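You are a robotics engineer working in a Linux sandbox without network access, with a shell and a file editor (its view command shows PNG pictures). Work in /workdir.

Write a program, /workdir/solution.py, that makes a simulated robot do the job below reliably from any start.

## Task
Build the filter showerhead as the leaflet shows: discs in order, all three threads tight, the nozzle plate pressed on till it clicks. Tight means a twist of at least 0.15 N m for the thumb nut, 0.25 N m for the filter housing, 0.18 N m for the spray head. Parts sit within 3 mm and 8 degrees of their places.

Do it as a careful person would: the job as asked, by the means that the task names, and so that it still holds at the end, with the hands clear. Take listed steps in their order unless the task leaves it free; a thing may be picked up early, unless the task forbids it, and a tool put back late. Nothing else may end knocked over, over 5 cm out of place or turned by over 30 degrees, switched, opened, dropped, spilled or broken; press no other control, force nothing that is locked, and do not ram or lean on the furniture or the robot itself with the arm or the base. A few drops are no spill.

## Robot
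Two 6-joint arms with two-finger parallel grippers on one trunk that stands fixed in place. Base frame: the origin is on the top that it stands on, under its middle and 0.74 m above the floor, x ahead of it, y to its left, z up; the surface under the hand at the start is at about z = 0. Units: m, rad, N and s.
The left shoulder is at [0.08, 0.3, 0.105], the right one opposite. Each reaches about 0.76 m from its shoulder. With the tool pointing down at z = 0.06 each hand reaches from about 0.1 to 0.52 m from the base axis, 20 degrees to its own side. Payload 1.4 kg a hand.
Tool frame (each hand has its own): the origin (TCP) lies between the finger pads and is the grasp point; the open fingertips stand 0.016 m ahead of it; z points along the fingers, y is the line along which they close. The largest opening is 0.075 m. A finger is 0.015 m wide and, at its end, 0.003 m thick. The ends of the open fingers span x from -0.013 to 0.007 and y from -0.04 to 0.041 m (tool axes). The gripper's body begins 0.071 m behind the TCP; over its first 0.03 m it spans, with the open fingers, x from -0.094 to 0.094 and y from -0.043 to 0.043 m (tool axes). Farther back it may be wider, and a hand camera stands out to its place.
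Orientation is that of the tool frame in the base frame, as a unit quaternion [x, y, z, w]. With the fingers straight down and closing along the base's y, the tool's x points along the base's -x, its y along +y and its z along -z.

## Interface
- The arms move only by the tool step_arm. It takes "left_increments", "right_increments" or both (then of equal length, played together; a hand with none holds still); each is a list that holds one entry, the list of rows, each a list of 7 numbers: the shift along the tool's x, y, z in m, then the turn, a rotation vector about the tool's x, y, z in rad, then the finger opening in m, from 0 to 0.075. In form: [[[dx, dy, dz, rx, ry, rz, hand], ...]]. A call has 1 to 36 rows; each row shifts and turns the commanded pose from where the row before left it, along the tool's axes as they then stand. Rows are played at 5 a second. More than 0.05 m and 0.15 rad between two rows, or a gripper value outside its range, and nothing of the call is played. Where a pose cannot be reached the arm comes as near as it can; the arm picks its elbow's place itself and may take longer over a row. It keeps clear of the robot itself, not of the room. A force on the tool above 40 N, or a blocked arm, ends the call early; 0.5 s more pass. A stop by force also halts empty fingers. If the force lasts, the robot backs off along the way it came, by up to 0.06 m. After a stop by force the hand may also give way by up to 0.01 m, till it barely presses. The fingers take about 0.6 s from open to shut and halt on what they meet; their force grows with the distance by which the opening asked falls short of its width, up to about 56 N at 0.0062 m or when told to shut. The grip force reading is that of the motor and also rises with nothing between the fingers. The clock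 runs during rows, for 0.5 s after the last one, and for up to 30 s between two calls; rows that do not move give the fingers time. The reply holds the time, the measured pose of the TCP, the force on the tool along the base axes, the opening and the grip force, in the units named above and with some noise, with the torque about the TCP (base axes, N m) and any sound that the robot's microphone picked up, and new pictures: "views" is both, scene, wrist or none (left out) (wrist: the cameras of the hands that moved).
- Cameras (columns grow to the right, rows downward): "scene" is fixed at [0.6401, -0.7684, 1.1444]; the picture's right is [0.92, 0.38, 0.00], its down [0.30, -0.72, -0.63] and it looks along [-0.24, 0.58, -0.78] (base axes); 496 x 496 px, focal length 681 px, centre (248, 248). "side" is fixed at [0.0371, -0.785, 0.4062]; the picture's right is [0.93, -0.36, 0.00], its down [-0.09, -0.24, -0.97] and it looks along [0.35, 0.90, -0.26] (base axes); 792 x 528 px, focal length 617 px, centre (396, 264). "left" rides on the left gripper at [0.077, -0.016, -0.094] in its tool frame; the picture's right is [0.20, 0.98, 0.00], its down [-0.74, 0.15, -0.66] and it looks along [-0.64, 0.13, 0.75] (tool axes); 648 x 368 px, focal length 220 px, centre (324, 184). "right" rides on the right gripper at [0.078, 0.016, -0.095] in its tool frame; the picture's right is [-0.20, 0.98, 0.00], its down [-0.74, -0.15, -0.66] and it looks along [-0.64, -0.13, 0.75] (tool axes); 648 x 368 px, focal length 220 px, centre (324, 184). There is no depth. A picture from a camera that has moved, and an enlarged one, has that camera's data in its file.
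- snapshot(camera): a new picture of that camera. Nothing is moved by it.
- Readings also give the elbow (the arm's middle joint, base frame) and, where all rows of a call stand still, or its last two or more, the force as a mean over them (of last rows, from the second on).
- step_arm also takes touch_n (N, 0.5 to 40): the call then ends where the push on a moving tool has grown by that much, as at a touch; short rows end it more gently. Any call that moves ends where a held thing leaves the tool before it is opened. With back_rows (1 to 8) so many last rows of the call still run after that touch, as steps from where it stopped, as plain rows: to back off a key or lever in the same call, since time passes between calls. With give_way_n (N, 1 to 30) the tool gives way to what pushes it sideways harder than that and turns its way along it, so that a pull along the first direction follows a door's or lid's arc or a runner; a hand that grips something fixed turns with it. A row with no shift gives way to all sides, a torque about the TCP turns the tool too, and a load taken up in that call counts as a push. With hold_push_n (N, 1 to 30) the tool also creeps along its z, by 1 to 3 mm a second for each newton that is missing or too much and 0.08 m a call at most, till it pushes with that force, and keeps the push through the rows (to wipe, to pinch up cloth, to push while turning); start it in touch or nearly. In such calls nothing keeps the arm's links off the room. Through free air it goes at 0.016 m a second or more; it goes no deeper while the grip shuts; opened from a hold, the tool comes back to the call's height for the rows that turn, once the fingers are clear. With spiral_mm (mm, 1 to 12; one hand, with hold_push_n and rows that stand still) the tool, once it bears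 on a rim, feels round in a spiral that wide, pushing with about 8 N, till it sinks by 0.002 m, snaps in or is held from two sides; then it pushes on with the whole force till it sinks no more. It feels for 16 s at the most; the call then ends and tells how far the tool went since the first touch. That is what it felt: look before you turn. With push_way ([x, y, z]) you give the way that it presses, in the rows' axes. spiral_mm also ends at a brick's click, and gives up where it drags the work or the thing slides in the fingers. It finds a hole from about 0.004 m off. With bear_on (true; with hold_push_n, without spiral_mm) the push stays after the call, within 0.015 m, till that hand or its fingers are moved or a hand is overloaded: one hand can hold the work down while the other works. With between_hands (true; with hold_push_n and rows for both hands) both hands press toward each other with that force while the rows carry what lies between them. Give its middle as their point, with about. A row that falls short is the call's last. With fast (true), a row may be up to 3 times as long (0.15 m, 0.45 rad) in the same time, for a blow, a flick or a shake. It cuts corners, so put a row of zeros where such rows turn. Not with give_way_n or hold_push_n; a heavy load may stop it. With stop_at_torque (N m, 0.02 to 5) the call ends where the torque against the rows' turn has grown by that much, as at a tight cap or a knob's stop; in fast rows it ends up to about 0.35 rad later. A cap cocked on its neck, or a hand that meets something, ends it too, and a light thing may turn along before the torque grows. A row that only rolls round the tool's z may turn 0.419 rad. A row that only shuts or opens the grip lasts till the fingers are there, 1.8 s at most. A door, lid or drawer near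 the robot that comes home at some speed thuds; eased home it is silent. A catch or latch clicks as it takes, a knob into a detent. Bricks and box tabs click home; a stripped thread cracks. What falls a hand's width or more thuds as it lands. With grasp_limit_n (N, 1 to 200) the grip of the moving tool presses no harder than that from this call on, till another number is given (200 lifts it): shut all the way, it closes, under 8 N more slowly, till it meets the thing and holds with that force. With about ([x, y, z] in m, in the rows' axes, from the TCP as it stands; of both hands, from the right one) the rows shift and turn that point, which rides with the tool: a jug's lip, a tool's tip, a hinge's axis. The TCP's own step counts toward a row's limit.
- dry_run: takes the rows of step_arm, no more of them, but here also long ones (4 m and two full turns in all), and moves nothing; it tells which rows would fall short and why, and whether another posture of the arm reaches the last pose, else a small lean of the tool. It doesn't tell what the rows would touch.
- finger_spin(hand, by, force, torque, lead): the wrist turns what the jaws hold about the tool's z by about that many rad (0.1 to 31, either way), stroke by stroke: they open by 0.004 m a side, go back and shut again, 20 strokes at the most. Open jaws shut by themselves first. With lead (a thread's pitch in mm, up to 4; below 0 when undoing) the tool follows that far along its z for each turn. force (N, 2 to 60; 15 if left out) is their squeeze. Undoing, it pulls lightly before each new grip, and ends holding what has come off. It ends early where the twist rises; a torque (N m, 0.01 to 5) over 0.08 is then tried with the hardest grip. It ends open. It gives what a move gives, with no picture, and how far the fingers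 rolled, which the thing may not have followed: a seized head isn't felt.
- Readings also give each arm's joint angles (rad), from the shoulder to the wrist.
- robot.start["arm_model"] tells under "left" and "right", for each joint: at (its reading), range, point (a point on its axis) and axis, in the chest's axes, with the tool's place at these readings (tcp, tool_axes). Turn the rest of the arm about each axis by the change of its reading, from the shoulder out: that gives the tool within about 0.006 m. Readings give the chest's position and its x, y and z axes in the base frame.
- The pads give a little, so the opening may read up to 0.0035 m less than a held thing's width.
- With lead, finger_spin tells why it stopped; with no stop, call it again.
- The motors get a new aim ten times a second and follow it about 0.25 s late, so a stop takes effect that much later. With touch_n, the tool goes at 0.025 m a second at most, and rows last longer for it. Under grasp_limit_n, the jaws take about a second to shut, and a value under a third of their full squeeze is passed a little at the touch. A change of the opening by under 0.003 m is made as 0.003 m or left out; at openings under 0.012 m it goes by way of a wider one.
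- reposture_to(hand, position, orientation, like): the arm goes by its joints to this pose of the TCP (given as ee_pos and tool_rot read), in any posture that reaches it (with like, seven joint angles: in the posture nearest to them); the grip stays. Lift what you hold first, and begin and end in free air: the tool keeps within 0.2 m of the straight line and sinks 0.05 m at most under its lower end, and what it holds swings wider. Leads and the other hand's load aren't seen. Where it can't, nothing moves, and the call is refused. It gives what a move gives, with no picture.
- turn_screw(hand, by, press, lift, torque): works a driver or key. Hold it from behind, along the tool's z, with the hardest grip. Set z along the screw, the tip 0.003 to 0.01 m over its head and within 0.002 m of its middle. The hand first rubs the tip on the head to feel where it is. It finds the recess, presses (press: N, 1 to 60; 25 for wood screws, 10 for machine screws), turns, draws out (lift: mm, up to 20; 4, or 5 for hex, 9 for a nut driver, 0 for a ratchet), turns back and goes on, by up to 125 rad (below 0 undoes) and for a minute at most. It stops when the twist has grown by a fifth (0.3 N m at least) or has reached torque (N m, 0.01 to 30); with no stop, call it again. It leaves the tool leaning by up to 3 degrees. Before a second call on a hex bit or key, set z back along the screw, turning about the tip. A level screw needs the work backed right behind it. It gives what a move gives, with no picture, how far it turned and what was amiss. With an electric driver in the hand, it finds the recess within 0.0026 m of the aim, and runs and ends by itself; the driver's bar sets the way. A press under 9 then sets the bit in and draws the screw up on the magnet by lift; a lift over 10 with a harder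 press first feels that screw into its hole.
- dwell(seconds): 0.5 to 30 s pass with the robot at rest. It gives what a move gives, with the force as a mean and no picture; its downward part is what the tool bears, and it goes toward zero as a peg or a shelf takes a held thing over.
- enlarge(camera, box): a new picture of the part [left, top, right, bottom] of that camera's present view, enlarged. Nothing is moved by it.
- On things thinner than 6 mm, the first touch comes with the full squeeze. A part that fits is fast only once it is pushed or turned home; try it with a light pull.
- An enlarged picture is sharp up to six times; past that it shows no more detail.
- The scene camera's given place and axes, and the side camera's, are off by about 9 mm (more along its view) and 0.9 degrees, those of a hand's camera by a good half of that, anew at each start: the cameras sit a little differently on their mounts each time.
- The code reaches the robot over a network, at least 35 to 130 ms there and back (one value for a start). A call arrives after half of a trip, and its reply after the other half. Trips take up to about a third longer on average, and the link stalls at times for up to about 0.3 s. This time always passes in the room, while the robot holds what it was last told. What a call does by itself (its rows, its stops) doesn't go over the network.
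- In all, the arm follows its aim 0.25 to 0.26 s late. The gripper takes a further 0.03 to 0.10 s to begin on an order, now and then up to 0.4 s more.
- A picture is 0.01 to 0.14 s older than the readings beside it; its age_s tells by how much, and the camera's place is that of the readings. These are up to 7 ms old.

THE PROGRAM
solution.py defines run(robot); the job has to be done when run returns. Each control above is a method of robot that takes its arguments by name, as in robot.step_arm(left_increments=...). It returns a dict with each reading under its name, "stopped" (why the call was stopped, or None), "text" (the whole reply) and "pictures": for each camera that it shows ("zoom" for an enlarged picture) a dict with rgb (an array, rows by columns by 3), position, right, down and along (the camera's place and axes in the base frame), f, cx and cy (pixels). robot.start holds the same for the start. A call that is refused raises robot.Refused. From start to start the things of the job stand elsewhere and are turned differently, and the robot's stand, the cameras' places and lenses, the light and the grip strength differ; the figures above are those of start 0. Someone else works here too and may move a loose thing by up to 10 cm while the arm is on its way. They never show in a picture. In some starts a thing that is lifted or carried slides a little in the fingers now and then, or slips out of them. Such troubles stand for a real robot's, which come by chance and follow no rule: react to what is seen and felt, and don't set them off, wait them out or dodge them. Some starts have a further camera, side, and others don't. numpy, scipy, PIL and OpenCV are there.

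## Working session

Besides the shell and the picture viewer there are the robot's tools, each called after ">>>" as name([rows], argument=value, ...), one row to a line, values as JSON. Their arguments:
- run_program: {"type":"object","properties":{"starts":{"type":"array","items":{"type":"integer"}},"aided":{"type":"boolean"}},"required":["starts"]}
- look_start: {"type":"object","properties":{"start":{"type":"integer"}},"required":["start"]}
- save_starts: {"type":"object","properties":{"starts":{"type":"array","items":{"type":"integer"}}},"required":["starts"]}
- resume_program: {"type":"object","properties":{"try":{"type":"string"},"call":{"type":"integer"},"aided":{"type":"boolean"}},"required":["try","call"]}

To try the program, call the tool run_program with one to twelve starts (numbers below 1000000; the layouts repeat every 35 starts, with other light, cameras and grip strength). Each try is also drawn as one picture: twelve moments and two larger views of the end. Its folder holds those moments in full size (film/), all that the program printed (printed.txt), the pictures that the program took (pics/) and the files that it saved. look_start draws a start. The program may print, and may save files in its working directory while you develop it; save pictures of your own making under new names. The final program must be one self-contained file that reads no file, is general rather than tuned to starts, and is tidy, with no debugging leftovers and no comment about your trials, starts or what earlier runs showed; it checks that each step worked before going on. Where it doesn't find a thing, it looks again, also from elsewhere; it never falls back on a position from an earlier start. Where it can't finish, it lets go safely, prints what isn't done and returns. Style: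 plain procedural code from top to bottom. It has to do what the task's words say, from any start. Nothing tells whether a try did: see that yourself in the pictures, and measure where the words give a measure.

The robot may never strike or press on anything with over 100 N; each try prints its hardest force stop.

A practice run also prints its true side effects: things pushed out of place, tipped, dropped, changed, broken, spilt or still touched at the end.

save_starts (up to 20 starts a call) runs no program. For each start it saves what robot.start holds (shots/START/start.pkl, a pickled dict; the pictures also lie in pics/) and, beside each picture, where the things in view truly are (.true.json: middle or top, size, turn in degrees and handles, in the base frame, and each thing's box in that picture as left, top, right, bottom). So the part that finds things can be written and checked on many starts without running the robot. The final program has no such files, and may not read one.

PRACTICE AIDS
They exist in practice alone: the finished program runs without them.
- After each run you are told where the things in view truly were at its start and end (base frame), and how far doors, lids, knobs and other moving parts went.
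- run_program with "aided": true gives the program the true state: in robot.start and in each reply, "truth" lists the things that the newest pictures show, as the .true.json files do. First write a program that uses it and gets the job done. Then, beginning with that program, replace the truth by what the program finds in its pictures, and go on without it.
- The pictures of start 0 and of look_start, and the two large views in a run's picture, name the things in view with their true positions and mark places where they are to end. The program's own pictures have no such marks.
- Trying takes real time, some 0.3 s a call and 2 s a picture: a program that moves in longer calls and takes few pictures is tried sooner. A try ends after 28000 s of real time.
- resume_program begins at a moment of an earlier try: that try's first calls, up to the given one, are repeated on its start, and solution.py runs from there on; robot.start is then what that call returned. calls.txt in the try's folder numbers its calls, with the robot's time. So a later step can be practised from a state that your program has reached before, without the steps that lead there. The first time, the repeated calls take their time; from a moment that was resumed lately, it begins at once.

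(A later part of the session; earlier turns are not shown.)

```bash
cd /workdir && for s in 45 68; do echo "#### $s"; cut -c1-130 runs/072_start$s/log.txt | head -70; done
```

```text
#### 45
firm [0.5  0.5  0.52 0.51 0.49 0.52 0.59 0.41 0.51 0.5  0.55 0.47]
leaf:112 boar:77 stan:82 copp:82 clay:81 zeol:105 carb:94 thum:80 firs:84 seco:91 calc:79 spra:90 nozz:97 flow:99 hous:93 seal:111
== checkpoint survey call 56 t 129.5 cpu 82 MB 481 wall 76783
seal right 0.17 shift (inf,)
  take [ 48. 132.] [110.  -2.  17.] [0.01 0.01 1.  ]
  look 59 seal 0.60 [-0.5 -0.2 -0. ] [-0.  0.  1.]
  look 63 seal 0.69 [ 1.4 -0.1  0.1] [-0.  0.  1.]
  at [-0.5 -0.5 -0.9]
  grip n70 F [ 0.3 -0.5  0.4] w 0.0043 g 12.9
  tower 76 right 0.50 [ 0.9  1.3 91.1] [-1.   0.4] [ 0.5 -1.5  0.2]
  tower 77 left 0.53 [ 0.7  1.8 92.2] [-1.7  0.1] [ 5.6 -0.5  0.6]
  off [1.2 1.5 1.7] [-1.5 -0. ]
  sunk [-0.2  1.6 86.2] n83 F [-1.6  1.1  1.5] w 0.0043 g 12.4
  tower 92 right 0.09 [-1.7  2.3 73.8] [-12.6  13. ] [-0.3 -1.1 -0.1]
  tower 99 right 0.23 [-1.6  3.5 73.6] [-13.6  15.7] [-0.6  0.6  0.4]
  tower 107 right 0.26 [-0.7  1.6 59.7] [-1.2 -0.7] [ 0.6 -1.4  0.5]
  ring 2 nudge right [12. 81.] 0.4 [-1. -1.]
  tower 109 right 0.23 [-0.7  1.5 59.6] [-0.3  0.1] [ 0.1 -1.   0.8]
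  tower 117 right 0.25 [-1.4  2.9 74. ] [-16.1  18.7] [-0.7 -0.6 -0.1]
  tower 123 right 0.23 [-5.1  2.1 71.8] [-12.3  19.4] [-0.3  0.9  0.6]
  TRUE seal [284  73  70] tilt 32 yaw 161.0 size [0.059, 0.059, 0.005]
  tower 128 left 0.21 [-2.6  4.  70.9] [-14.7  19. ] [ 4.1 -1.6  0.7]
  tower 131 right 0.18 [-2.2  2.6 70. ] [-14.1  17.8] [-0.   0.4  0.4]
  sighted None 0.61 [311.  76.  31.]
  found 0.17 [310.  75.  34.] [-0.04 -0.01  1.  ]
  sighted None 0.54 [276.  56.  45.]
  found 0.23 [282.  70.  54.] [-0.03  0.5   0.86]
  sighted None 0.54 [274.  40.  34.]
  found 0.18 [284.  59.  54.] [ 0.63 -0.05  0.78]
  sighted 0 0.6 [274.  66.  46.]
  found 0.29 [282.  70.  57.] [-0.3   0.56  0.77]
  sighted 0 0.34 [ 98. -34.  13.]
  sighted 0 0.26 [251. 134.  -1.]
  sighted -0.15 0.56 [274.  65.  46.]
  found 0.29 [283.  71.  58.] [-0.29  0.56  0.78]
  sighted -0.15 0.34 [100. -33.  16.]
  sighted -0.15 0.32 [317.  94.  31.]
== checkpoint stopped call 230 t 649.0 cpu 214 MB 520 wall 77217
#### 68
firm [0.52 0.62 0.55 0.57 0.57 0.55 0.61 0.59 0.51 0.56 0.58 0.55]
leaf:113 boar:81 stan:101 copp:95 clay:84 zeol:94 carb:95 thum:97 firs:111 seco:94 calc:93 spra:87 nozz:89 flow:103 hous:99 seal:1
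== checkpoint survey call 56 t 132.8 cpu 78 MB 468 wall 76780
seal left 0.24 shift (inf,)
  take [48.  0.] [239.  35.  17.] [0.01 0.01 1.  ]
  look 59 seal 0.57 [-0.8 -0.2  0.3] [-0.01 -0.    1.  ]
  look 61 seal 0.73 [ 0.1 -0.2 -0.1] [0. 0. 1.]
  at [ 0.1 -0.2  1.9]
  grip n75 F [-0.4 -0.8  2.6] w 0.0045 g 12.6
  tower 81 left 0.55 [ 0.9  0.3 92.7] [2.2 3.2] [-0.5  1.  -0. ]
  tower 82 right 0.50 [ 1.4  0.2 92.5] [2.4 4. ] [-2.1 -0.3 -0.2]
  off [1.3 0.1 2.6] [1.9 3.3]
  sunk [ 4.1  1.4 86.6] n94 F [2.  4.  1.7] w 0.0045 g 12.1
  tower 102 left 0.12 [ 3.1  2.2 74.4] [15.4 13.5] [-0.3  1.  -0.1]
  tower 109 left 0.24 [-3.9 -2.9 70.8] [-15.6 -11.5] [-0.5  0.8 -0.1]
  tower 115 left 0.15 [ 3.7  3.4 74.5] [17.  15.1] [-0.1  0.5  0.3]
  TRUE seal [318 211  68] tilt 40 yaw -104.0 size [0.059, 0.059, 0.005]
  tower 120 left 0.16 [-3.2  5.7 73.6] [-13.8  17.1] [ 0.1 -0.5  0.2]
  tower 123 right 0.23 [-3.6 -2.6 73.4] [-14.7 -15.1] [-2.1 -0.4 -0.3]
  sighted None 0.55 [359. 167.  10.]
  found 0.15 [348. 175.   2.] [ 0.01 -0.02  1.  ]
  sighted None 0.52 [399. 204.  -2.]
  found 0.12 [400. 218.   2.] [-0.   -0.08  1.  ]
  sighted None 0.5 [344. 200.  35.]
  found 0.24 [323. 200.  50.] [0.19 0.65 0.73]
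  sighted 0 0.57 [324. 207.  43.]
  found 0.26 [321. 211.  44.] [ 0.04 -0.32  0.95]
  sighted 0 0.32 [256.   7.  15.]
  sighted 0 0.26 [381. 210.   6.]
  sighted -0.15 0.53 [325. 204.  37.]
  found 0.27 [332. 206.  55.] [0.5  0.38 0.78]
  sighted -0.15 0.31 [247.   8.  16.]
  sighted -0.15 0.3 [378. 209.   7.]
== checkpoint stopped call 223 t 586.0 cpu 177 MB 524 wall 77153
```

```bash
cd /workdir && cat tr.py && python3 tr.py 072:45:76,77,92,99,107,128 072:68:81,82,102,109,115,120 cols=4 scale=0.6
```

```text
from off import *
fake(0)
ims=[]
kw=dict(a.split('=') for a in sys.argv[1:] if '=' in a); cols=int(kw.get('cols',4)); scale=float(kw.get('scale',0.6)); plain=kw.get('plain')
for spec in [a for a in sys.argv[1:] if '=' not in a]:
    run,st,sel=spec.split(':')
    for f in sorted(glob.glob(f'runs/{run}_start{st}/views/*.pkl')):
        b=os.path.basename(f)[:-4]; n=int(b[:4])
        if not any((x.isalpha() and b.endswith('_'+x)) or (not x.isalpha() and int(x.split('-')[0])<=n<=int(x.split('-')[-1])) for x in sel.split(',')): continue
        v=fix(pickle.load(open(f,'rb'))); errors.update(v.get('errors',{})); im=v['rgb'].copy()
        if not plain:
            for o,c in zip(v.get('objs',[]),[(255,0,0),(0,255,0),(255,255,0)]):
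                if o['shape'] is not None: draw(v,o['p']+contour(v,o)[0][::2],c,im)
        im=flip(im); cv2.putText(im,f'{st}:{b} '+v.get('text','')[:36],(4,20),0,0.6,(255,255,0),2); ims.append(im)
montage(ims,min(cols,len(ims)),'/workdir/m.png',scale); print(len(ims))
12
```

View /workdir/m.png

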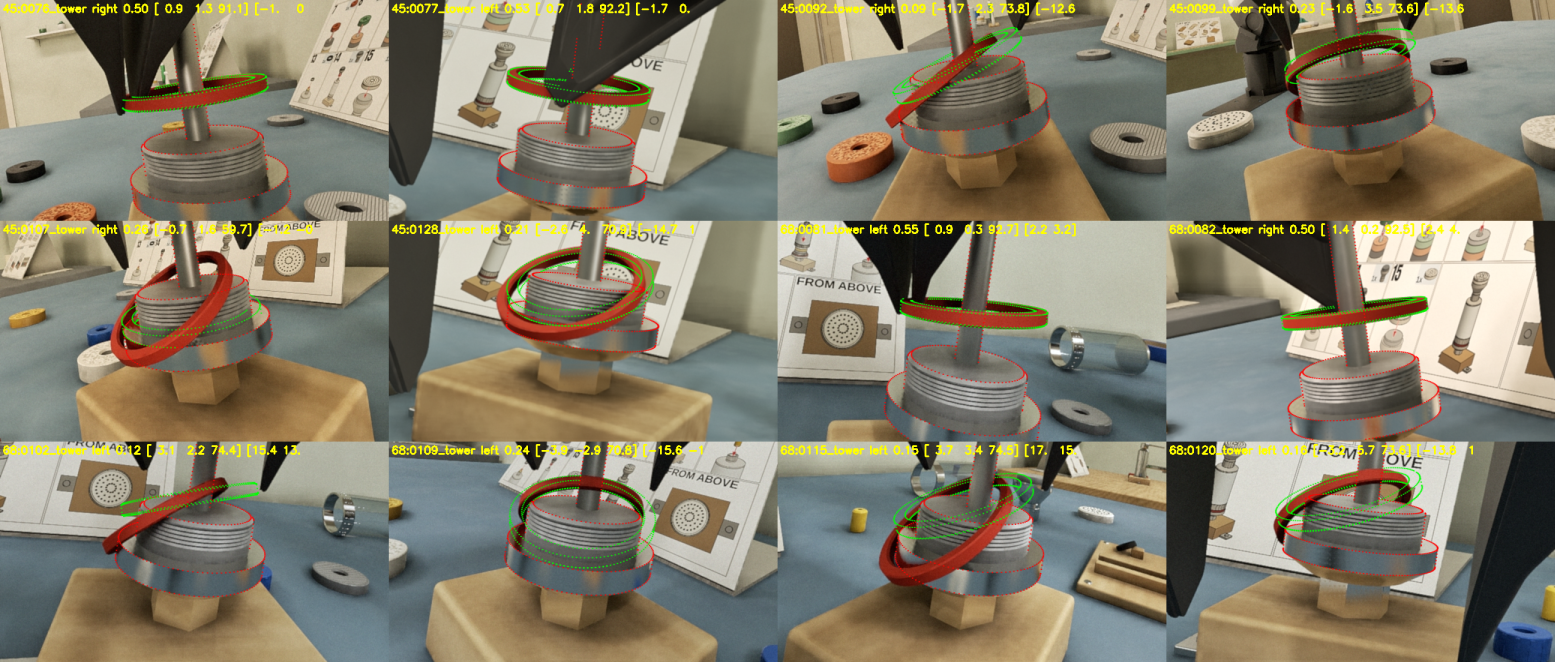

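```bash
cd /workdir && for s in 43 55 48 59; do echo "#### $s"; sed -n '/checkpoint survey/,/checkpoint seal/p' runs/072_start$s/log.txt | grep -E "^  (grip|off|sunk|ring . push|ring .. push|ring . check|combed|pushed|nudged|take|at )" | sed -E 's/ w [0-9.]+ g [0-9.]+//' | cut -c1-100 | head -42; done
```

```text
#### 43
  take [ 48. 144.] [210.  38.  18.] [0.02 0.   1.  ]
  at [0.1 0.1 0.4]
  grip n70 F [0.8 0.2 1.1]
  off [-0.9  0.5  0.5] [-0.9  1.3]
  sunk [ 0.3 -0.4 86.3] n80 F [-0.2  0.5  0.1]
  ring 0 push right [ 54. 214.] 9.3 [-1.  2.]
  combed 74.2 [-0.6  0.4  0. ]
  pushed 9 [72.2, 70.0, 67.9] n114 F [-0.3  0.2  9.4]
  ring 0 check right [ 54. 177.] 8.5 [0. 2.]
  ring 1 push right [ 6. 75.] 8.7 [-0.  2.]
  combed 74.3 [-0.1  0.6  0. ]
  pushed 9 [72.3, 70.4, 67.4] n147 F [ 0.3  0.5 10.8]
  ring 1 check right [  6. 151.] 8.7 [1. 2.]
  ring 2 push right [  0. 153.] 8.7 [1. 2.]
  combed 74.3 [0.  0.8 0. ]
  pushed 9 [72.0, 69.1, 67.3] n182 F [ 0.3  0.9 10.6]
  ring 2 check right [  0. 142.] 8.1 [1. 1.]
  ring 3 push right [  0. 141.] 8.1 [1. 1.]
  combed 73.9 [0.  0.5 0. ]
  pushed 9 [71.3, 69.2, 67.5] n214 F [-0.7  0.9 10. ]
  ring 3 check right [  0. 138.] 8.2 [1. 1.]
  ring 4 push right [102. 156.] 8.1 [1. 2.]
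  combed 72.3 [ 0.5  0.1 -0. ]
  pushed 12 [70.9, 68.4, 67.2, 64.2] n249 F [-0.6  0.2 13.2]
  ring 4 check right [102. 195.] 7.4 [-1.  6.]
  ring 5 push right [ 18. 196.] 7.8 [-2.  6.]
  combed 72.5 [-0.6  1.9  0. ]
  pushed 12 [70.3, 65.6, 64.1, 62.0] n284 F [-1.6  0.2 14.1]
  ring 5 check right [ 18. 211.] 4.5 [-1.  2.]
  ring 6 push right [ 30. 204.] 4.3 [-1.  2.]
  combed 69.7 [-0.4  0.7  0. ]
  pushed 12 [67.7, 64.9, 63.3, 61.4] n321 F [-1.3  0.3 12.1]
  ring 6 check right [30. 99.] 2.7 [-0.  1.]
#### 55
  take [ 48. -66.] [ 333. -217.   18.] [ 0.04 -0.1   0.99]
  at [ 0.2 -0.   1.2]
  grip n78 F [-0.3  0.1  1.2]
  off [ 2.9 -0.7  1.2] [0.7 0.6]
  off [-0.6  0.7 -0.9] [1.8 0.2]
  sunk [-0.4  0.1 86.2] n92 F [ 0.6 -0.1  0. ]
  ring 0 push left [-48. 117.] 10.1 [2. 1.]
  combed 74.0 [0.5 0.4 0. ]
  pushed 9 [72.6, 71.2, 69.0] n129 F [ 1.   0.4 10.3]
  ring 0 check left [-48.  21.] 9.6 [ 1. -0.]
  ring 1 push left [12. 81.] 9.3 [ 1. -0.]
  combed 75.8 [ 0.  -0.1 -0. ]
  pushed 9 [73.6, 72.0, 70.4] n159 F [-1.4 -1.4 11.8]
  ring 1 check left [12. 81.] 9.3 [ 1. -0.]
  ring 2 push left [-96. -27.] 9.3 [ 1. -1.]
  combed 73.2 [ 0.4 -0.   0. ]
  pushed 9 [71.9, 70.6, 69.4] n193 F [ 0.4 -1.3 11.1]
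  ring 2 check left [-96. -27.] 9.3 [ 1. -1.]
  ring 3 push left [-30.  39.] 9.5 [ 1. -0.]
  combed 74.4 [0.1 0.2 0. ]
  pushed 9 [73.1, 71.6, 67.2] n221 F [0.5 0.2 9.1]
  ring 3 check left [-30.  60.] 10.1 [ 4. -3.]
  ring 4 push left [-102.   52.] 9.9 [ 4. -3.]
  combed 73.4 [ 0.8 -0.2  0. ]
  pushed 12 [72.4, 71.0, 69.7, 68.5] n252 F [ 1.   0.7 14. ]
  ring 4 check left [-102.   53.] 9.8 [ 4. -3.]
  ring 5 push left [-102.   50.] 9.6 [ 4. -3.]
  combed 72.9 [ 1.6 -0.3  0. ]
  pushed 12 [72.6, 70.9, 70.0, 68.8] n290 F [ 3.1  0.4 16.1]
  ring 5 check left [-102.   54.] 9.7 [ 4. -3.]
  ring 6 push left [-102.   51.] 9.7 [ 4. -4.]
  combed 73.5 [ 1.4 -0.3  0. ]
  pushed 12 [71.8, 71.0, 70.0, 68.7] n319 F [ 1.   0.  13.7]
  ring 6 check left [-102.   55.] 9.9 [ 4. -3.]
  ring 7 push left [-102.   50.] 9.6 [ 4. -4.]
  combed 73.9 [ 0.8 -0.2  0. ]
  pushed 12 [72.4, 70.9, 70.0, 68.8] n355 F [ 1.8  1.  14.1]
  ring 7 check left [-102.   53.] 10.0 [ 5. -3.]
  ring 8 push left [-102.   55.] 9.8 [ 4. -3.]
  combed 73.2 [ 1.7 -0.4  0. ]
  pushed 12 [72.0, 71.0, 70.1, 68.8] n394 F [ 2.3 -0.7 13.8]
  ring 8 check left [-102.   54.] 9.8 [ 5. -3.]
#### 48
  take [ 48. -54.] [ 360. -216.   16.] [ 0.15 -0.25  0.96]
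  at [-0.3 -0.2  0.2]
  grip n70 F [ 0.4 -1.   0.9]
  off [ 1.3 -0.8  3.5] [-3.2  1.6]
  sunk [ 0.3 -0.8 86.6] n83 F [-0.1  0.2  0.1]
  ring 1 push right [-24. 152.] 8.5 [2. 4.]
  combed 74.3 [0.6 1.3 0. ]
  pushed 9 [70.2, 66.5, 64.2] n122 F [-0.5  0.3 10.3]
  ring 1 check right [-24.  45.] 0.1 [ 0. -0.]
#### 59
  take [ 48. -12.] [191.  38.  18.] [0.01 0.01 1.  ]
  at [-0.6 -0.3 -0.2]
  grip n69 F [-0.5 -0.6  1. ]
  off [ 1.1  1.  -0.5] [-0.   0.2]
  sunk [-0.5  1.2 85.6] n79 F [-0.7 -0.1 -0.1]
  ring 0 push left [-60.   9.] 0.1 [ 0. -0.]
  combed 65.5 [0. 0. 0.]
  pushed 9 [65.3, 63.9, 61.9] n111 F [ 0.7 -0.5  9.8]
  ring 0 check left [-60.   9.] -0.0 [ 0. -0.]
```

```bash
cd /workdir && cat > cb.py <<'E'
import sys,re,glob
for spec in sys.argv[1:]:
  for d in sorted(glob.glob('runs/'+spec)):
    print('##',d); cur=''
    for l in open(d+'/log.txt'):
        if l.startswith('== checkpoint seal'): break
        w=l.split()
        if l.startswith('  ring') and w[2]=='push': cur=' '.join(w[3:])
        if l.startswith('  nudged'): print('   nudged')
        if l.startswith('  combed'): cur+=' | '+' '.join(w[1:])
        if l.startswith('  pushed'): cur+=' | '+re.sub(r' n\d+| w .*','',' '.join(w[2:]))
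        if l.startswith('  ring') and w[2]=='check': print('  ',cur,'->',' '.join(l.split(']')[1:]).strip()); cur=''
E
python3 cb.py 072_start55 '066*' '068*' | cut -c1-150; cat e50.py
```

```text
## runs/072_start55
   left [-48. 117.] 10.1 [2. 1.] | 74.0 [0.5 0.4 0. ] | [72.6, 71.2, 69.0] F [ 1. 0.4 10.3] -> 9.6 [ 1. -0.
   left [12. 81.] 9.3 [ 1. -0.] | 75.8 [ 0. -0.1 -0. ] | [73.6, 72.0, 70.4] F [-1.4 -1.4 11.8] -> 9.3 [ 1. -0.
   left [-96. -27.] 9.3 [ 1. -1.] | 73.2 [ 0.4 -0. 0. ] | [71.9, 70.6, 69.4] F [ 0.4 -1.3 11.1] -> 9.3 [ 1. -1.
   left [-30. 39.] 9.5 [ 1. -0.] | 74.4 [0.1 0.2 0. ] | [73.1, 71.6, 67.2] F [0.5 0.2 9.1] -> 10.1 [ 4. -3.
   left [-102. 52.] 9.9 [ 4. -3.] | 73.4 [ 0.8 -0.2 0. ] | [72.4, 71.0, 69.7, 68.5] F [ 1. 0.7 14. ] -> 9.8 [ 4. -3.
   left [-102. 50.] 9.6 [ 4. -3.] | 72.9 [ 1.6 -0.3 0. ] | [72.6, 70.9, 70.0, 68.8] F [ 3.1 0.4 16.1] -> 9.7 [ 4. -3.
   left [-102. 51.] 9.7 [ 4. -4.] | 73.5 [ 1.4 -0.3 0. ] | [71.8, 71.0, 70.0, 68.7] F [ 1. 0. 13.7] -> 9.9 [ 4. -3.
   left [-102. 50.] 9.6 [ 4. -4.] | 73.9 [ 0.8 -0.2 0. ] | [72.4, 70.9, 70.0, 68.8] F [ 1.8 1. 14.1] -> 10.0 [ 5. -3.
   left [-102. 55.] 9.8 [ 4. -3.] | 73.2 [ 1.7 -0.4 0. ] | [72.0, 71.0, 70.1, 68.8] F [ 2.3 -0.7 13.8] -> 9.8 [ 5. -3.
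   left [-102. 53.] 9.9 [ 4. -3.] | 73.5 [ 1.4 -0.3 0. ] | [72.3, 71.5, 70.4, 69.5] F [ 1.7 1.1 15.9] -> 9.7 [ 5. -3.
   left [-102. 53.] 9.5 [ 5. -4.] | 73.5 [ 0.8 -0.2 0. ] | [72.1, 71.2, 70.1, 68.6] F [ 1.9 -0.6 14.9] -> 10.2 [ 5. -3.
   left [-102. 55.] 10.2 [ 5. -3.] | 74.5 [ 1.7 -0.4 0. ] | [73.3, 72.1, 70.9, 69.9] F [ 2.2 1.4 15.6] -> 10.1 [ 5. -3.
   right [36. 60.] 9.9 [ 5. -3.] | 74.3 [ 0.8 -1.1 -0. ] | [73.0, 71.9, 69.5] F [ 0.7 -0.1 10.4] -> 9.4 [ 4. -2.
   right [60. 62.] 9.6 [ 4. -2.] | 74.2 [ 0.7 -0.4 -0. ] | [72.8, 71.4, 70.2] F [-0.8 -4.2 12.6] -> 9.5 [ 4. -2.
   right [60. 63.] 9.5 [ 4. -2.] | 74.2 [ 1.5 -0.9 -0. ] | [72.6, 71.6, 70.4] F [ 0.8 -1.2 11.1] -> 9.5 [ 4. -2.
   right [60. 63.] 9.5 [ 4. -2.] | 73.8 [ 1.2 -0.7 -0. ] | [72.6, 71.2, 70.4] F [-0.8 -1.7 11.8] -> 9.5 [ 4. -2.
   right [60. 63.] 9.5 [ 4. -2.] | 74.4 [ 0.7 -0.4 -0. ] | [72.9, 71.2, 70.5, 68.8] F [-0.4 -1.7 15. ] -> 9.5 [ 4. -2.
   right [60. 63.] 9.4 [ 4. -2.] | 74.0 [ 1.4 -0.8 -0. ] | [72.0, 71.5, 70.0, 68.6] F [ 1. -2.4 13.3] -> 9.3 [ 4. -2.
   right [60. 64.] 9.3 [ 4. -2.] | 74.0 [ 1.2 -0.7 -0. ] | [72.5, 71.4, 70.1, 68.7] F [ 0. -2.9 16.4] -> 9.3 [ 4. -2.
   right [60. 63.] 9.3 [ 4. -2.] | 74.1 [ 0.7 -0.4 -0. ] | [72.7, 71.3, 70.1, 68.7] F [-0.4 -1.6 15.7] -> 9.3 [ 4. -2.
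   right [60. 63.] 9.3 [ 4. -2.] | 74.1 [ 1.4 -0.8 -0. ] | [72.7, 71.4, 70.0, 68.7] F [ 0. -2.3 14.9] -> 9.2 [ 4. -2.
   right [60. 64.] 9.2 [ 4. -2.] | 73.9 [ 1.2 -0.7 -0. ] | [72.6, 71.3, 69.9, 68.4] F [-1.7 -3.6 14.4] -> 9.2 [ 4. -2.
   right [60. 62.] 9.2 [ 4. -2.] | 74.1 [ 0.7 -0.4 -0. ] | [72.9, 71.7, 70.2, 68.6] F [-0.3 -3. 14.4] -> 9.2 [ 4. -2.
   right [60. 64.] 9.2 [ 4. -2.] | 73.7 [ 1.3 -0.8 -0. ] | [72.3, 70.8, 70.1, 68.5] F [-0.4 -2.3 14.8] -> 9.2 [ 4. -2.
   right [36. 65.] 9.0 [ 4. -2.] | 73.9 [ 0.7 -1. -0. ] | [72.5, 69.1, 65.7] F [0.4 1.4 9.2] -> 8.8 [6. 5.
   right [-30. 129.] 9.1 [6. 5.] | 66.9 [0.4 0.7 0. ] | [67.7, 66.2, 65.0] F [-0.5 -0.5 9.4] -> 3.9 [ 3. -2.
   right [54. 58.] 3.8 [ 4. -2.] | 74.3 [ 1.2 -0.9 -0. ] | [73.0, 71.9, 71.1] F [-1.9 -4.3 15.7] -> 3.9 [ 4. -2.
   right [54. 55.] 3.9 [ 3. -2.] | 69.1 [ 1.1 -0.8 -0. ] | [67.8, 64.1, 62.9] F [-0.1 0.4 10.2] -> 1.1 [ 1. -1.
## runs/066_start3
   left [42. 68.] 10.8 [ 4. -1.] | 73.3 [ 0.8 -0.9 -0. ] | [71.9, 69.1, 68.0] F [1.5 0.5 7.8] -> 8.6 [3. 1.
   left [-60. 108.] 8.6 [4. 1.] | 74.4 [1.1 0.6 0. ] | [73.0, 72.0, 71.2] F [ 0.2 3.3 14.8] -> 8.7 [4. 1.
   left [-60. 107.] 8.7 [4. 1.] | 74.4 [0.7 0.4 0. ] | [70.1, 68.3, 65.4] F [ 0.5 -1.2 10.4] -> 6.3 [ 3. -5.
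   left [24. 28.] 6.2 [ 3. -5.] | 66.3 [ 0.8 -1.7 -0. ] | [66.6, 64.8, 62.8] F [ 0.8 -0.2 10.6] -> 1.3 [1. 0.
## runs/068_start7
   right [ 42. 213.] 12.8 [-7. 11.] | 78.0 [-1.8 2. 0. ] | [75.0, 66.9, 65.1] F [0.3 0.1 8.4] -> 6.9 [5. 4.
   right [108. 132.] 6.9 [5. 5.] | 72.2 [ 0.8 0.2 -0. ] | [67.8, 66.3, 65.0] F [-0.4 -0.1 9.6] -> 3.0 [-1.  3.
   right [ 24. 193.] 2.9 [-1. 3.] | 69.2 [-0.4 1. 0. ] | [68.0, 64.7, 63.6] F [-0.2 -0.1 10.5] -> 0.4 [1. 0.
def resume(robot,table):
    t=robot.start['t']; path=min(table,key=lambda k:abs(table[k]-t))
    restore(robot,path); state['reply']=robot.start
    for h in SIDE: opening[h]=round(width(h),4) if width(h)<0.07 else WIDE; load[h]=(); rebase(h)
    say('resumed',path); return path
def run(robot):
    path=resume(robot,{'054_start7/ck_survey.pkl':194.9,'054_start3/ck_survey.pkl':191.1})
    name='seal'; note(dict(things[name],p=tower_at(0.07),axis=UP)); truth(name)
    first=None
    for k,(a,c,f) in enumerate(PLAN):
        h,m=comb_once(name,None if first is None else first+np.radians(a),c,f); first=h if first is None else first
        truth(name)
    print(''.join(l for l in open('log.txt') if l.startswith(('  comb ','  pushed','  TRUE','STOP')) or l.startswith('  combed') and 'centred' not in l))
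PLAN=[(0,False,15),(90,False,15),(0,False,15)]
```

```bash
cd /workdir && echo "#55 washer"; sed -n '/checkpoint flow/,/checkpoint washer/p' runs/072_start55/log.txt | cut -c1-120; echo "#55 housing check"; grep -B8 -A1 "TRUE housing \[410" runs/072_start55/log.txt | cut -c1-170; echo "#55 nut"; grep -B8 "TRUE thumb" runs/072_start55/log.txt | cut -c1-170;  echo "#48"; sed -n '/checkpoint second/,$p' runs/072_start48/log.txt | grep -vE "torque" | cut -c1-170 | sed -n '1,52p'; echo "#59";  sed -n '/checkpoint housing/,$p' runs/072_start59/log.txt | cut -c1-120 | head -24
```

```text
#55 washer
== checkpoint flow limiter call 2002 t 3153.1 cpu 451 MB 466 wall 79541
washer None inf shift (np.float64(0.11210483847754138), 'right')
  take [30. 66.] [ 333. -279.   15.] [0.16 0.46 0.88]
  look 2006 washer 0.72 [ 2.2 -2.3 -1.8] [0.05 0.59 0.81]
  look 2009 washer 0.72 [0.7 2.  0.5] [0.03 0.58 0.81]
  at [-0.3 -0.2  0.6]
  grip n2023 F [0.1 0.  2.8] w 0.0192 g 5.4
washer left 0.01 shift (inf,)
  take [ 42. -66.] [200. -20.   0.] [0. 0. 1.]
  look 2044 washer 0.78 [-1.2 -0.1  0.3] [-0.01  0.01  1.  ]
  look 2047 washer 0.80 [-0.7  0.2  1.1] [-0. -0.  1.]
  at [-0.1  0.3  0.2]
  grip n2054 F [-0.5  0.4  2.2] w 0.0136 g 3.5
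  tower 2060 left 0.39 [  1.6  -3.  212.7] [ 0.8 -0.2] [-0.2  2.9  0.3]
  tower 2061 right 0.35 [  0.1   0.4 215.8] [-6.3 11.7] [-3.6 -0.4 -0.1]
  off [-1.2 -0.6  1.1] [-9.4  8.6]
  sunk [  0.4   0.4 206.1] n2066 F [ 1.3 -0.9  1.4] w 0.0136 g 3.1
  tower 2073 left 0.44 [  1.2   0.  201.5] [-14.7  26.9] [-0.   2.7  0.3]
  ring 0 nudge left [-48. 209.] 10.8 [-15.  27.]
  tower 2081 left 0.32 [ -0.3  -0.  198.6] [-14.9  -2.3] [-1.8  1.   0.1]
  ring 1 nudge left [  0. -81.] 5.1 [-15.  -2.]
  tower 2085 left 0.38 [  0.3   0.5 201.1] [26.3 31.2] [-1.3  0.5  0.3]
  ring 1 push left [  0. 140.] 12.3 [26. 31.]
  combed 206.2 [0.  2.7 0. ]
  pushed 3 [196.1] n2101 F [0.  1.4 1.1] w 0.016 g 1.3
  tower 2106 left 0.24 [ -1.2   1.4 198.8] [-12.6  -8.2] [-1.7  0.2  0.2]
  tower 2114 left 0.35 [  0.4   0.5 197.3] [-11.2  12. ] [2.2 3.6 0.2]
  ring 2 nudge left [-96. 223.] 4.1 [-11.  12.]
  tower 2117 left 0.32 [  0.4   1.5 197.9] [ 2.6 27. ] [2.2 3.3 0.3]
  ring 2 push left [-96. 175.] 6.7 [ 3. 27.]
  TEXT 2125 heard: thud
  TEXT 2126 heard: thud
  TEXT 2127 heard: thud, thud
  combed 198.2 [-0.1  0.  -0. ]
  pushed 3 [196.2] n2129 F [ 1.3 -1.   3.1] w 0.016 g 0.0
  tower 2132 left 0.30 [  1.1   1.4 194.1] [-0.  19.7] [ 1.6  3.4 -0.1]
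  ring 2 check left [-96. 180.] 1.5 [-0. 20.]
== checkpoint washer call 2133 t 3343.0 cpu 476 MB 466 wall 79709
#55 housing check
  stroke -117.0 0.05 68.1 64.6 0.0572
  stroke -117.0 0.06 67.6 65.0 0.0564
  stroke -118.0 0.1 67.2 65.3 0.0572
  stroke -117.0 0.05 66.7 64.7 0.0564
STOP 1888 stopped in row 21 (left hand): the torque grew by the amount asked; the commanded pose is now the measured one
  twists [0.01 0.05 0.01 0.13 0.18 0.22 0.42 0.18 0.14 0.21 0.19 0.36 0.51 0.52]
  stroke -115.0 0.52 66.3 63.9 0.0564
  tower 1911 right 0.62 [-0.8  0.1 80.6] [-1.6 -1. ] [-0.7 -0.   0.1]
  TRUE housing [410 -50 131] tilt 0 yaw 101.0 size [0.058, 0.058, 0.131]
  tower 1915 right 0.56 [ 0.1  0.7 95.1] [ 0.1 -0. ] [-0.6 -0.2  0.1]
#55 nut
  stroke -102.0 0.03 162.6 159.7 0.0268
  stroke -101.0 0.04 162.1 162.4 0.0248
  stroke -103.0 0.05 161.6 152.0 0.0268
  stroke -102.0 0.05 161.1 153.5 0.0256
  stroke -103.0 0.03 160.6 151.9 0.0264
  stroke -103.0 0.14 160.1 152.0 0.0264
  stroke -103.0 0.07 159.6 151.2 0.0252
  stroke 8.0 -0.03 159.2 150.6 0.0412
  TRUE thumb nut [410 -50 166] tilt 0 yaw 7.0 size [0.028, 0.028, 0.013]
#48
== checkpoint second mesh call 576 t 882.2 cpu 115 MB 467 wall 77374
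thumb nut left 0.01 shift (inf,)
  take [38. -6.] [543. 224.   0.] [0. 0. 1.]
  look 580 thumb nut 0.73 [-0.5  0.8 -2.5] [0. 0. 1.]
  look 586 thumb nut 0.77 [-0.  -0.5  0.3] [0. 0. 1.]
  at [-0.2 -0.5 -0.4]
  grip n595 F [-0.1 -0.4  0.9] w 0.0251 g 30.5
  tower 603 left 0.56 [ -1.6   0.6 178.3] [ 1.7 -1.3] [ 0.1  0.2 -0.2]
  tower 604 right 0.47 [ -1.2   0.1 178.4] [ 0.6 -0.8] [-1.4  1.4 -0. ]
  off [-1.   0.2  2.4] [ 0.8 -0.7]
  sunk [  0.1   0.2 163.9] n623 F [0.6 0.  3.9] w 0.0251 g 30.9
  screw left [  38.  -42.    8. -102.]
  stroke -101.0 -0.0 164.0 158.6 0.0252
  stroke -100.0 0.06 163.5 167.2 0.0267
  stroke -100.0 0.03 163.0 163.6 0.0248
  stroke -101.0 -0.0 162.6 162.3 0.0266
  stroke -101.0 0.06 162.1 162.7 0.0248
  stroke -101.0 0.06 161.6 155.8 0.0267
  stroke -101.0 0.07 161.1 161.3 0.0248
  stroke -101.0 0.06 160.6 154.2 0.0266
  stroke -101.0 0.1 160.1 160.4 0.0248
  stroke -101.0 -0.01 159.6 156.1 0.0267
  stroke -102.0 0.12 159.2 151.6 0.0255
  stroke -101.0 0.01 158.7 157.1 0.0265
  stroke -101.0 0.06 158.2 155.2 0.0251
  stroke -101.0 0.03 157.7 157.2 0.0266
  stroke -101.0 0.04 157.2 154.9 0.0249
  stroke -101.0 0.02 156.7 152.8 0.0266
  stroke -101.0 0.05 156.3 153.2 0.0249
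  stroke -102.0 0.04 155.8 151.8 0.0266
  stroke -101.0 0.07 155.3 152.8 0.0249
  stroke 8.0 -0.05 155.0 146.3 0.0419
STOP 780 stopped in row 2 (left hand): the force on the tool passed its limit at 40 N (the readings are from after the stop); the commanded pose is now the mea
  TRUE thumb nut [410 -50 162] tilt 0 yaw -143.0 size [0.028, 0.028, 0.013]
  tower 788 right 0.64 [ -0.5   0.4 155.8] [1.5 0.8] [0.4 0.4 0.1]
  screw right [ 38.  36.  96. -24.]
  stroke -23.0 0.08 164.0 163.9 0.0244
  stroke 96.0 -0.0 163.5 166.2 0.0
  TRUE thumb nut [410 -50 161] tilt 0 yaw 93.0 size [0.028, 0.028, 0.013]
  tower 813 right 0.64 [ -0.5   0.5 155.2] [1.6 0.8] [-0.2  0.  -0. ]
  screw right [ 38.  36.  96. -24.]
  stroke 95.0 0.0 164.0 166.9 0.0
  TRUE thumb nut [410 -50 161] tilt 0 yaw 90.0 size [0.028, 0.028, 0.013]
  tower 830 right 0.64 [ -0.5   0.5 155.2] [1.4 0.9] [0.1 0.3 0. ]
  screw right [ 38.  36.  96. -24.]
  stroke 96.0 0.06 164.0 166.1 0.0
  TRUE thumb nut [410 -50 161] tilt 0 yaw 90.0 size [0.028, 0.028, 0.013]
  tower 846 right 0.65 [ -0.5   0.5 155.1] [1.5 1.1] [-0.8  0.2 -0.1]
  screw right [ 38.  36.  96. -24.]
  stroke 97.0 -0.01 164.0 165.7 0.0
  TRUE thumb nut [410 -50 161] tilt 0 yaw 92.0 size [0.028, 0.028, 0.013]
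  tower 863 right 0.62 [ -0.5   0.5 155.4] [1.3 0.7] [0.8 0.7 0.2]
#59
== checkpoint housing call 911 t 1540.8 cpu 105 MB 464 wall 78013
flow limiter left 0.37 shift (inf,)
  take [ 30. -54.] [358.  46.   0.] [0. 0. 1.]
  look 914 flow limiter 0.76 [-1.8  0.1  0.5] [0. 0. 1.]
  look 917 flow limiter 0.09 [-0.   2.2 -3. ] [0. 0. 1.]
  sighted None 1.09 [356.  46.  11.]
  found 0.83 [356.  46.  11.] [0. 0. 1.]
flow limiter left 0.43 shift (inf,)
  take [ 30. -60.] [356.  46.   1.] [0. 0. 1.]
  look 931 flow limiter 0.76 [ 0.4  0.  -0.4] [0. 0. 1.]
  look 933 flow limiter 0.08 [-0.9  1.5 -3.5] [0. 0. 1.]
  sighted None 1.09 [356.  46.  11.]
  found 0.84 [356.  46.  11.] [0. 0. 1.]
flow limiter left 0.43 shift (inf,)
  take [ 30. -60.] [356.  46.   1.] [0. 0. 1.]
  look 947 flow limiter 0.73 [ 0.3 -0.   0.1] [0. 0. 1.]
  look 950 flow limiter 0.09 [-2.4 -2.1  0. ] [0. 0. 1.]
  sighted None 1.07 [356.  46.  10.]
  found 0.84 [356.  46.  11.] [0. 0. 1.]
flow limiter left 0.44 shift (inf,)
  take [ 30. -60.] [356.  46.   1.] [0. 0. 1.]
  look 964 flow limiter 0.76 [ 0.7 -0.2 -0.2] [0. 0. 1.]
  look 967 flow limiter 0.09 [0.  0.1 0.1] [0. 0. 1.]
  sighted None 1.05 [356.  46.  10.]
```

```bash
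cd /workdir && python3 tr.py 072:55:2060,2061,2073,2081,2085,2106,2114,2132 072:59:914,917,931,933 cols=4 scale=0.6
```

```text
12
```

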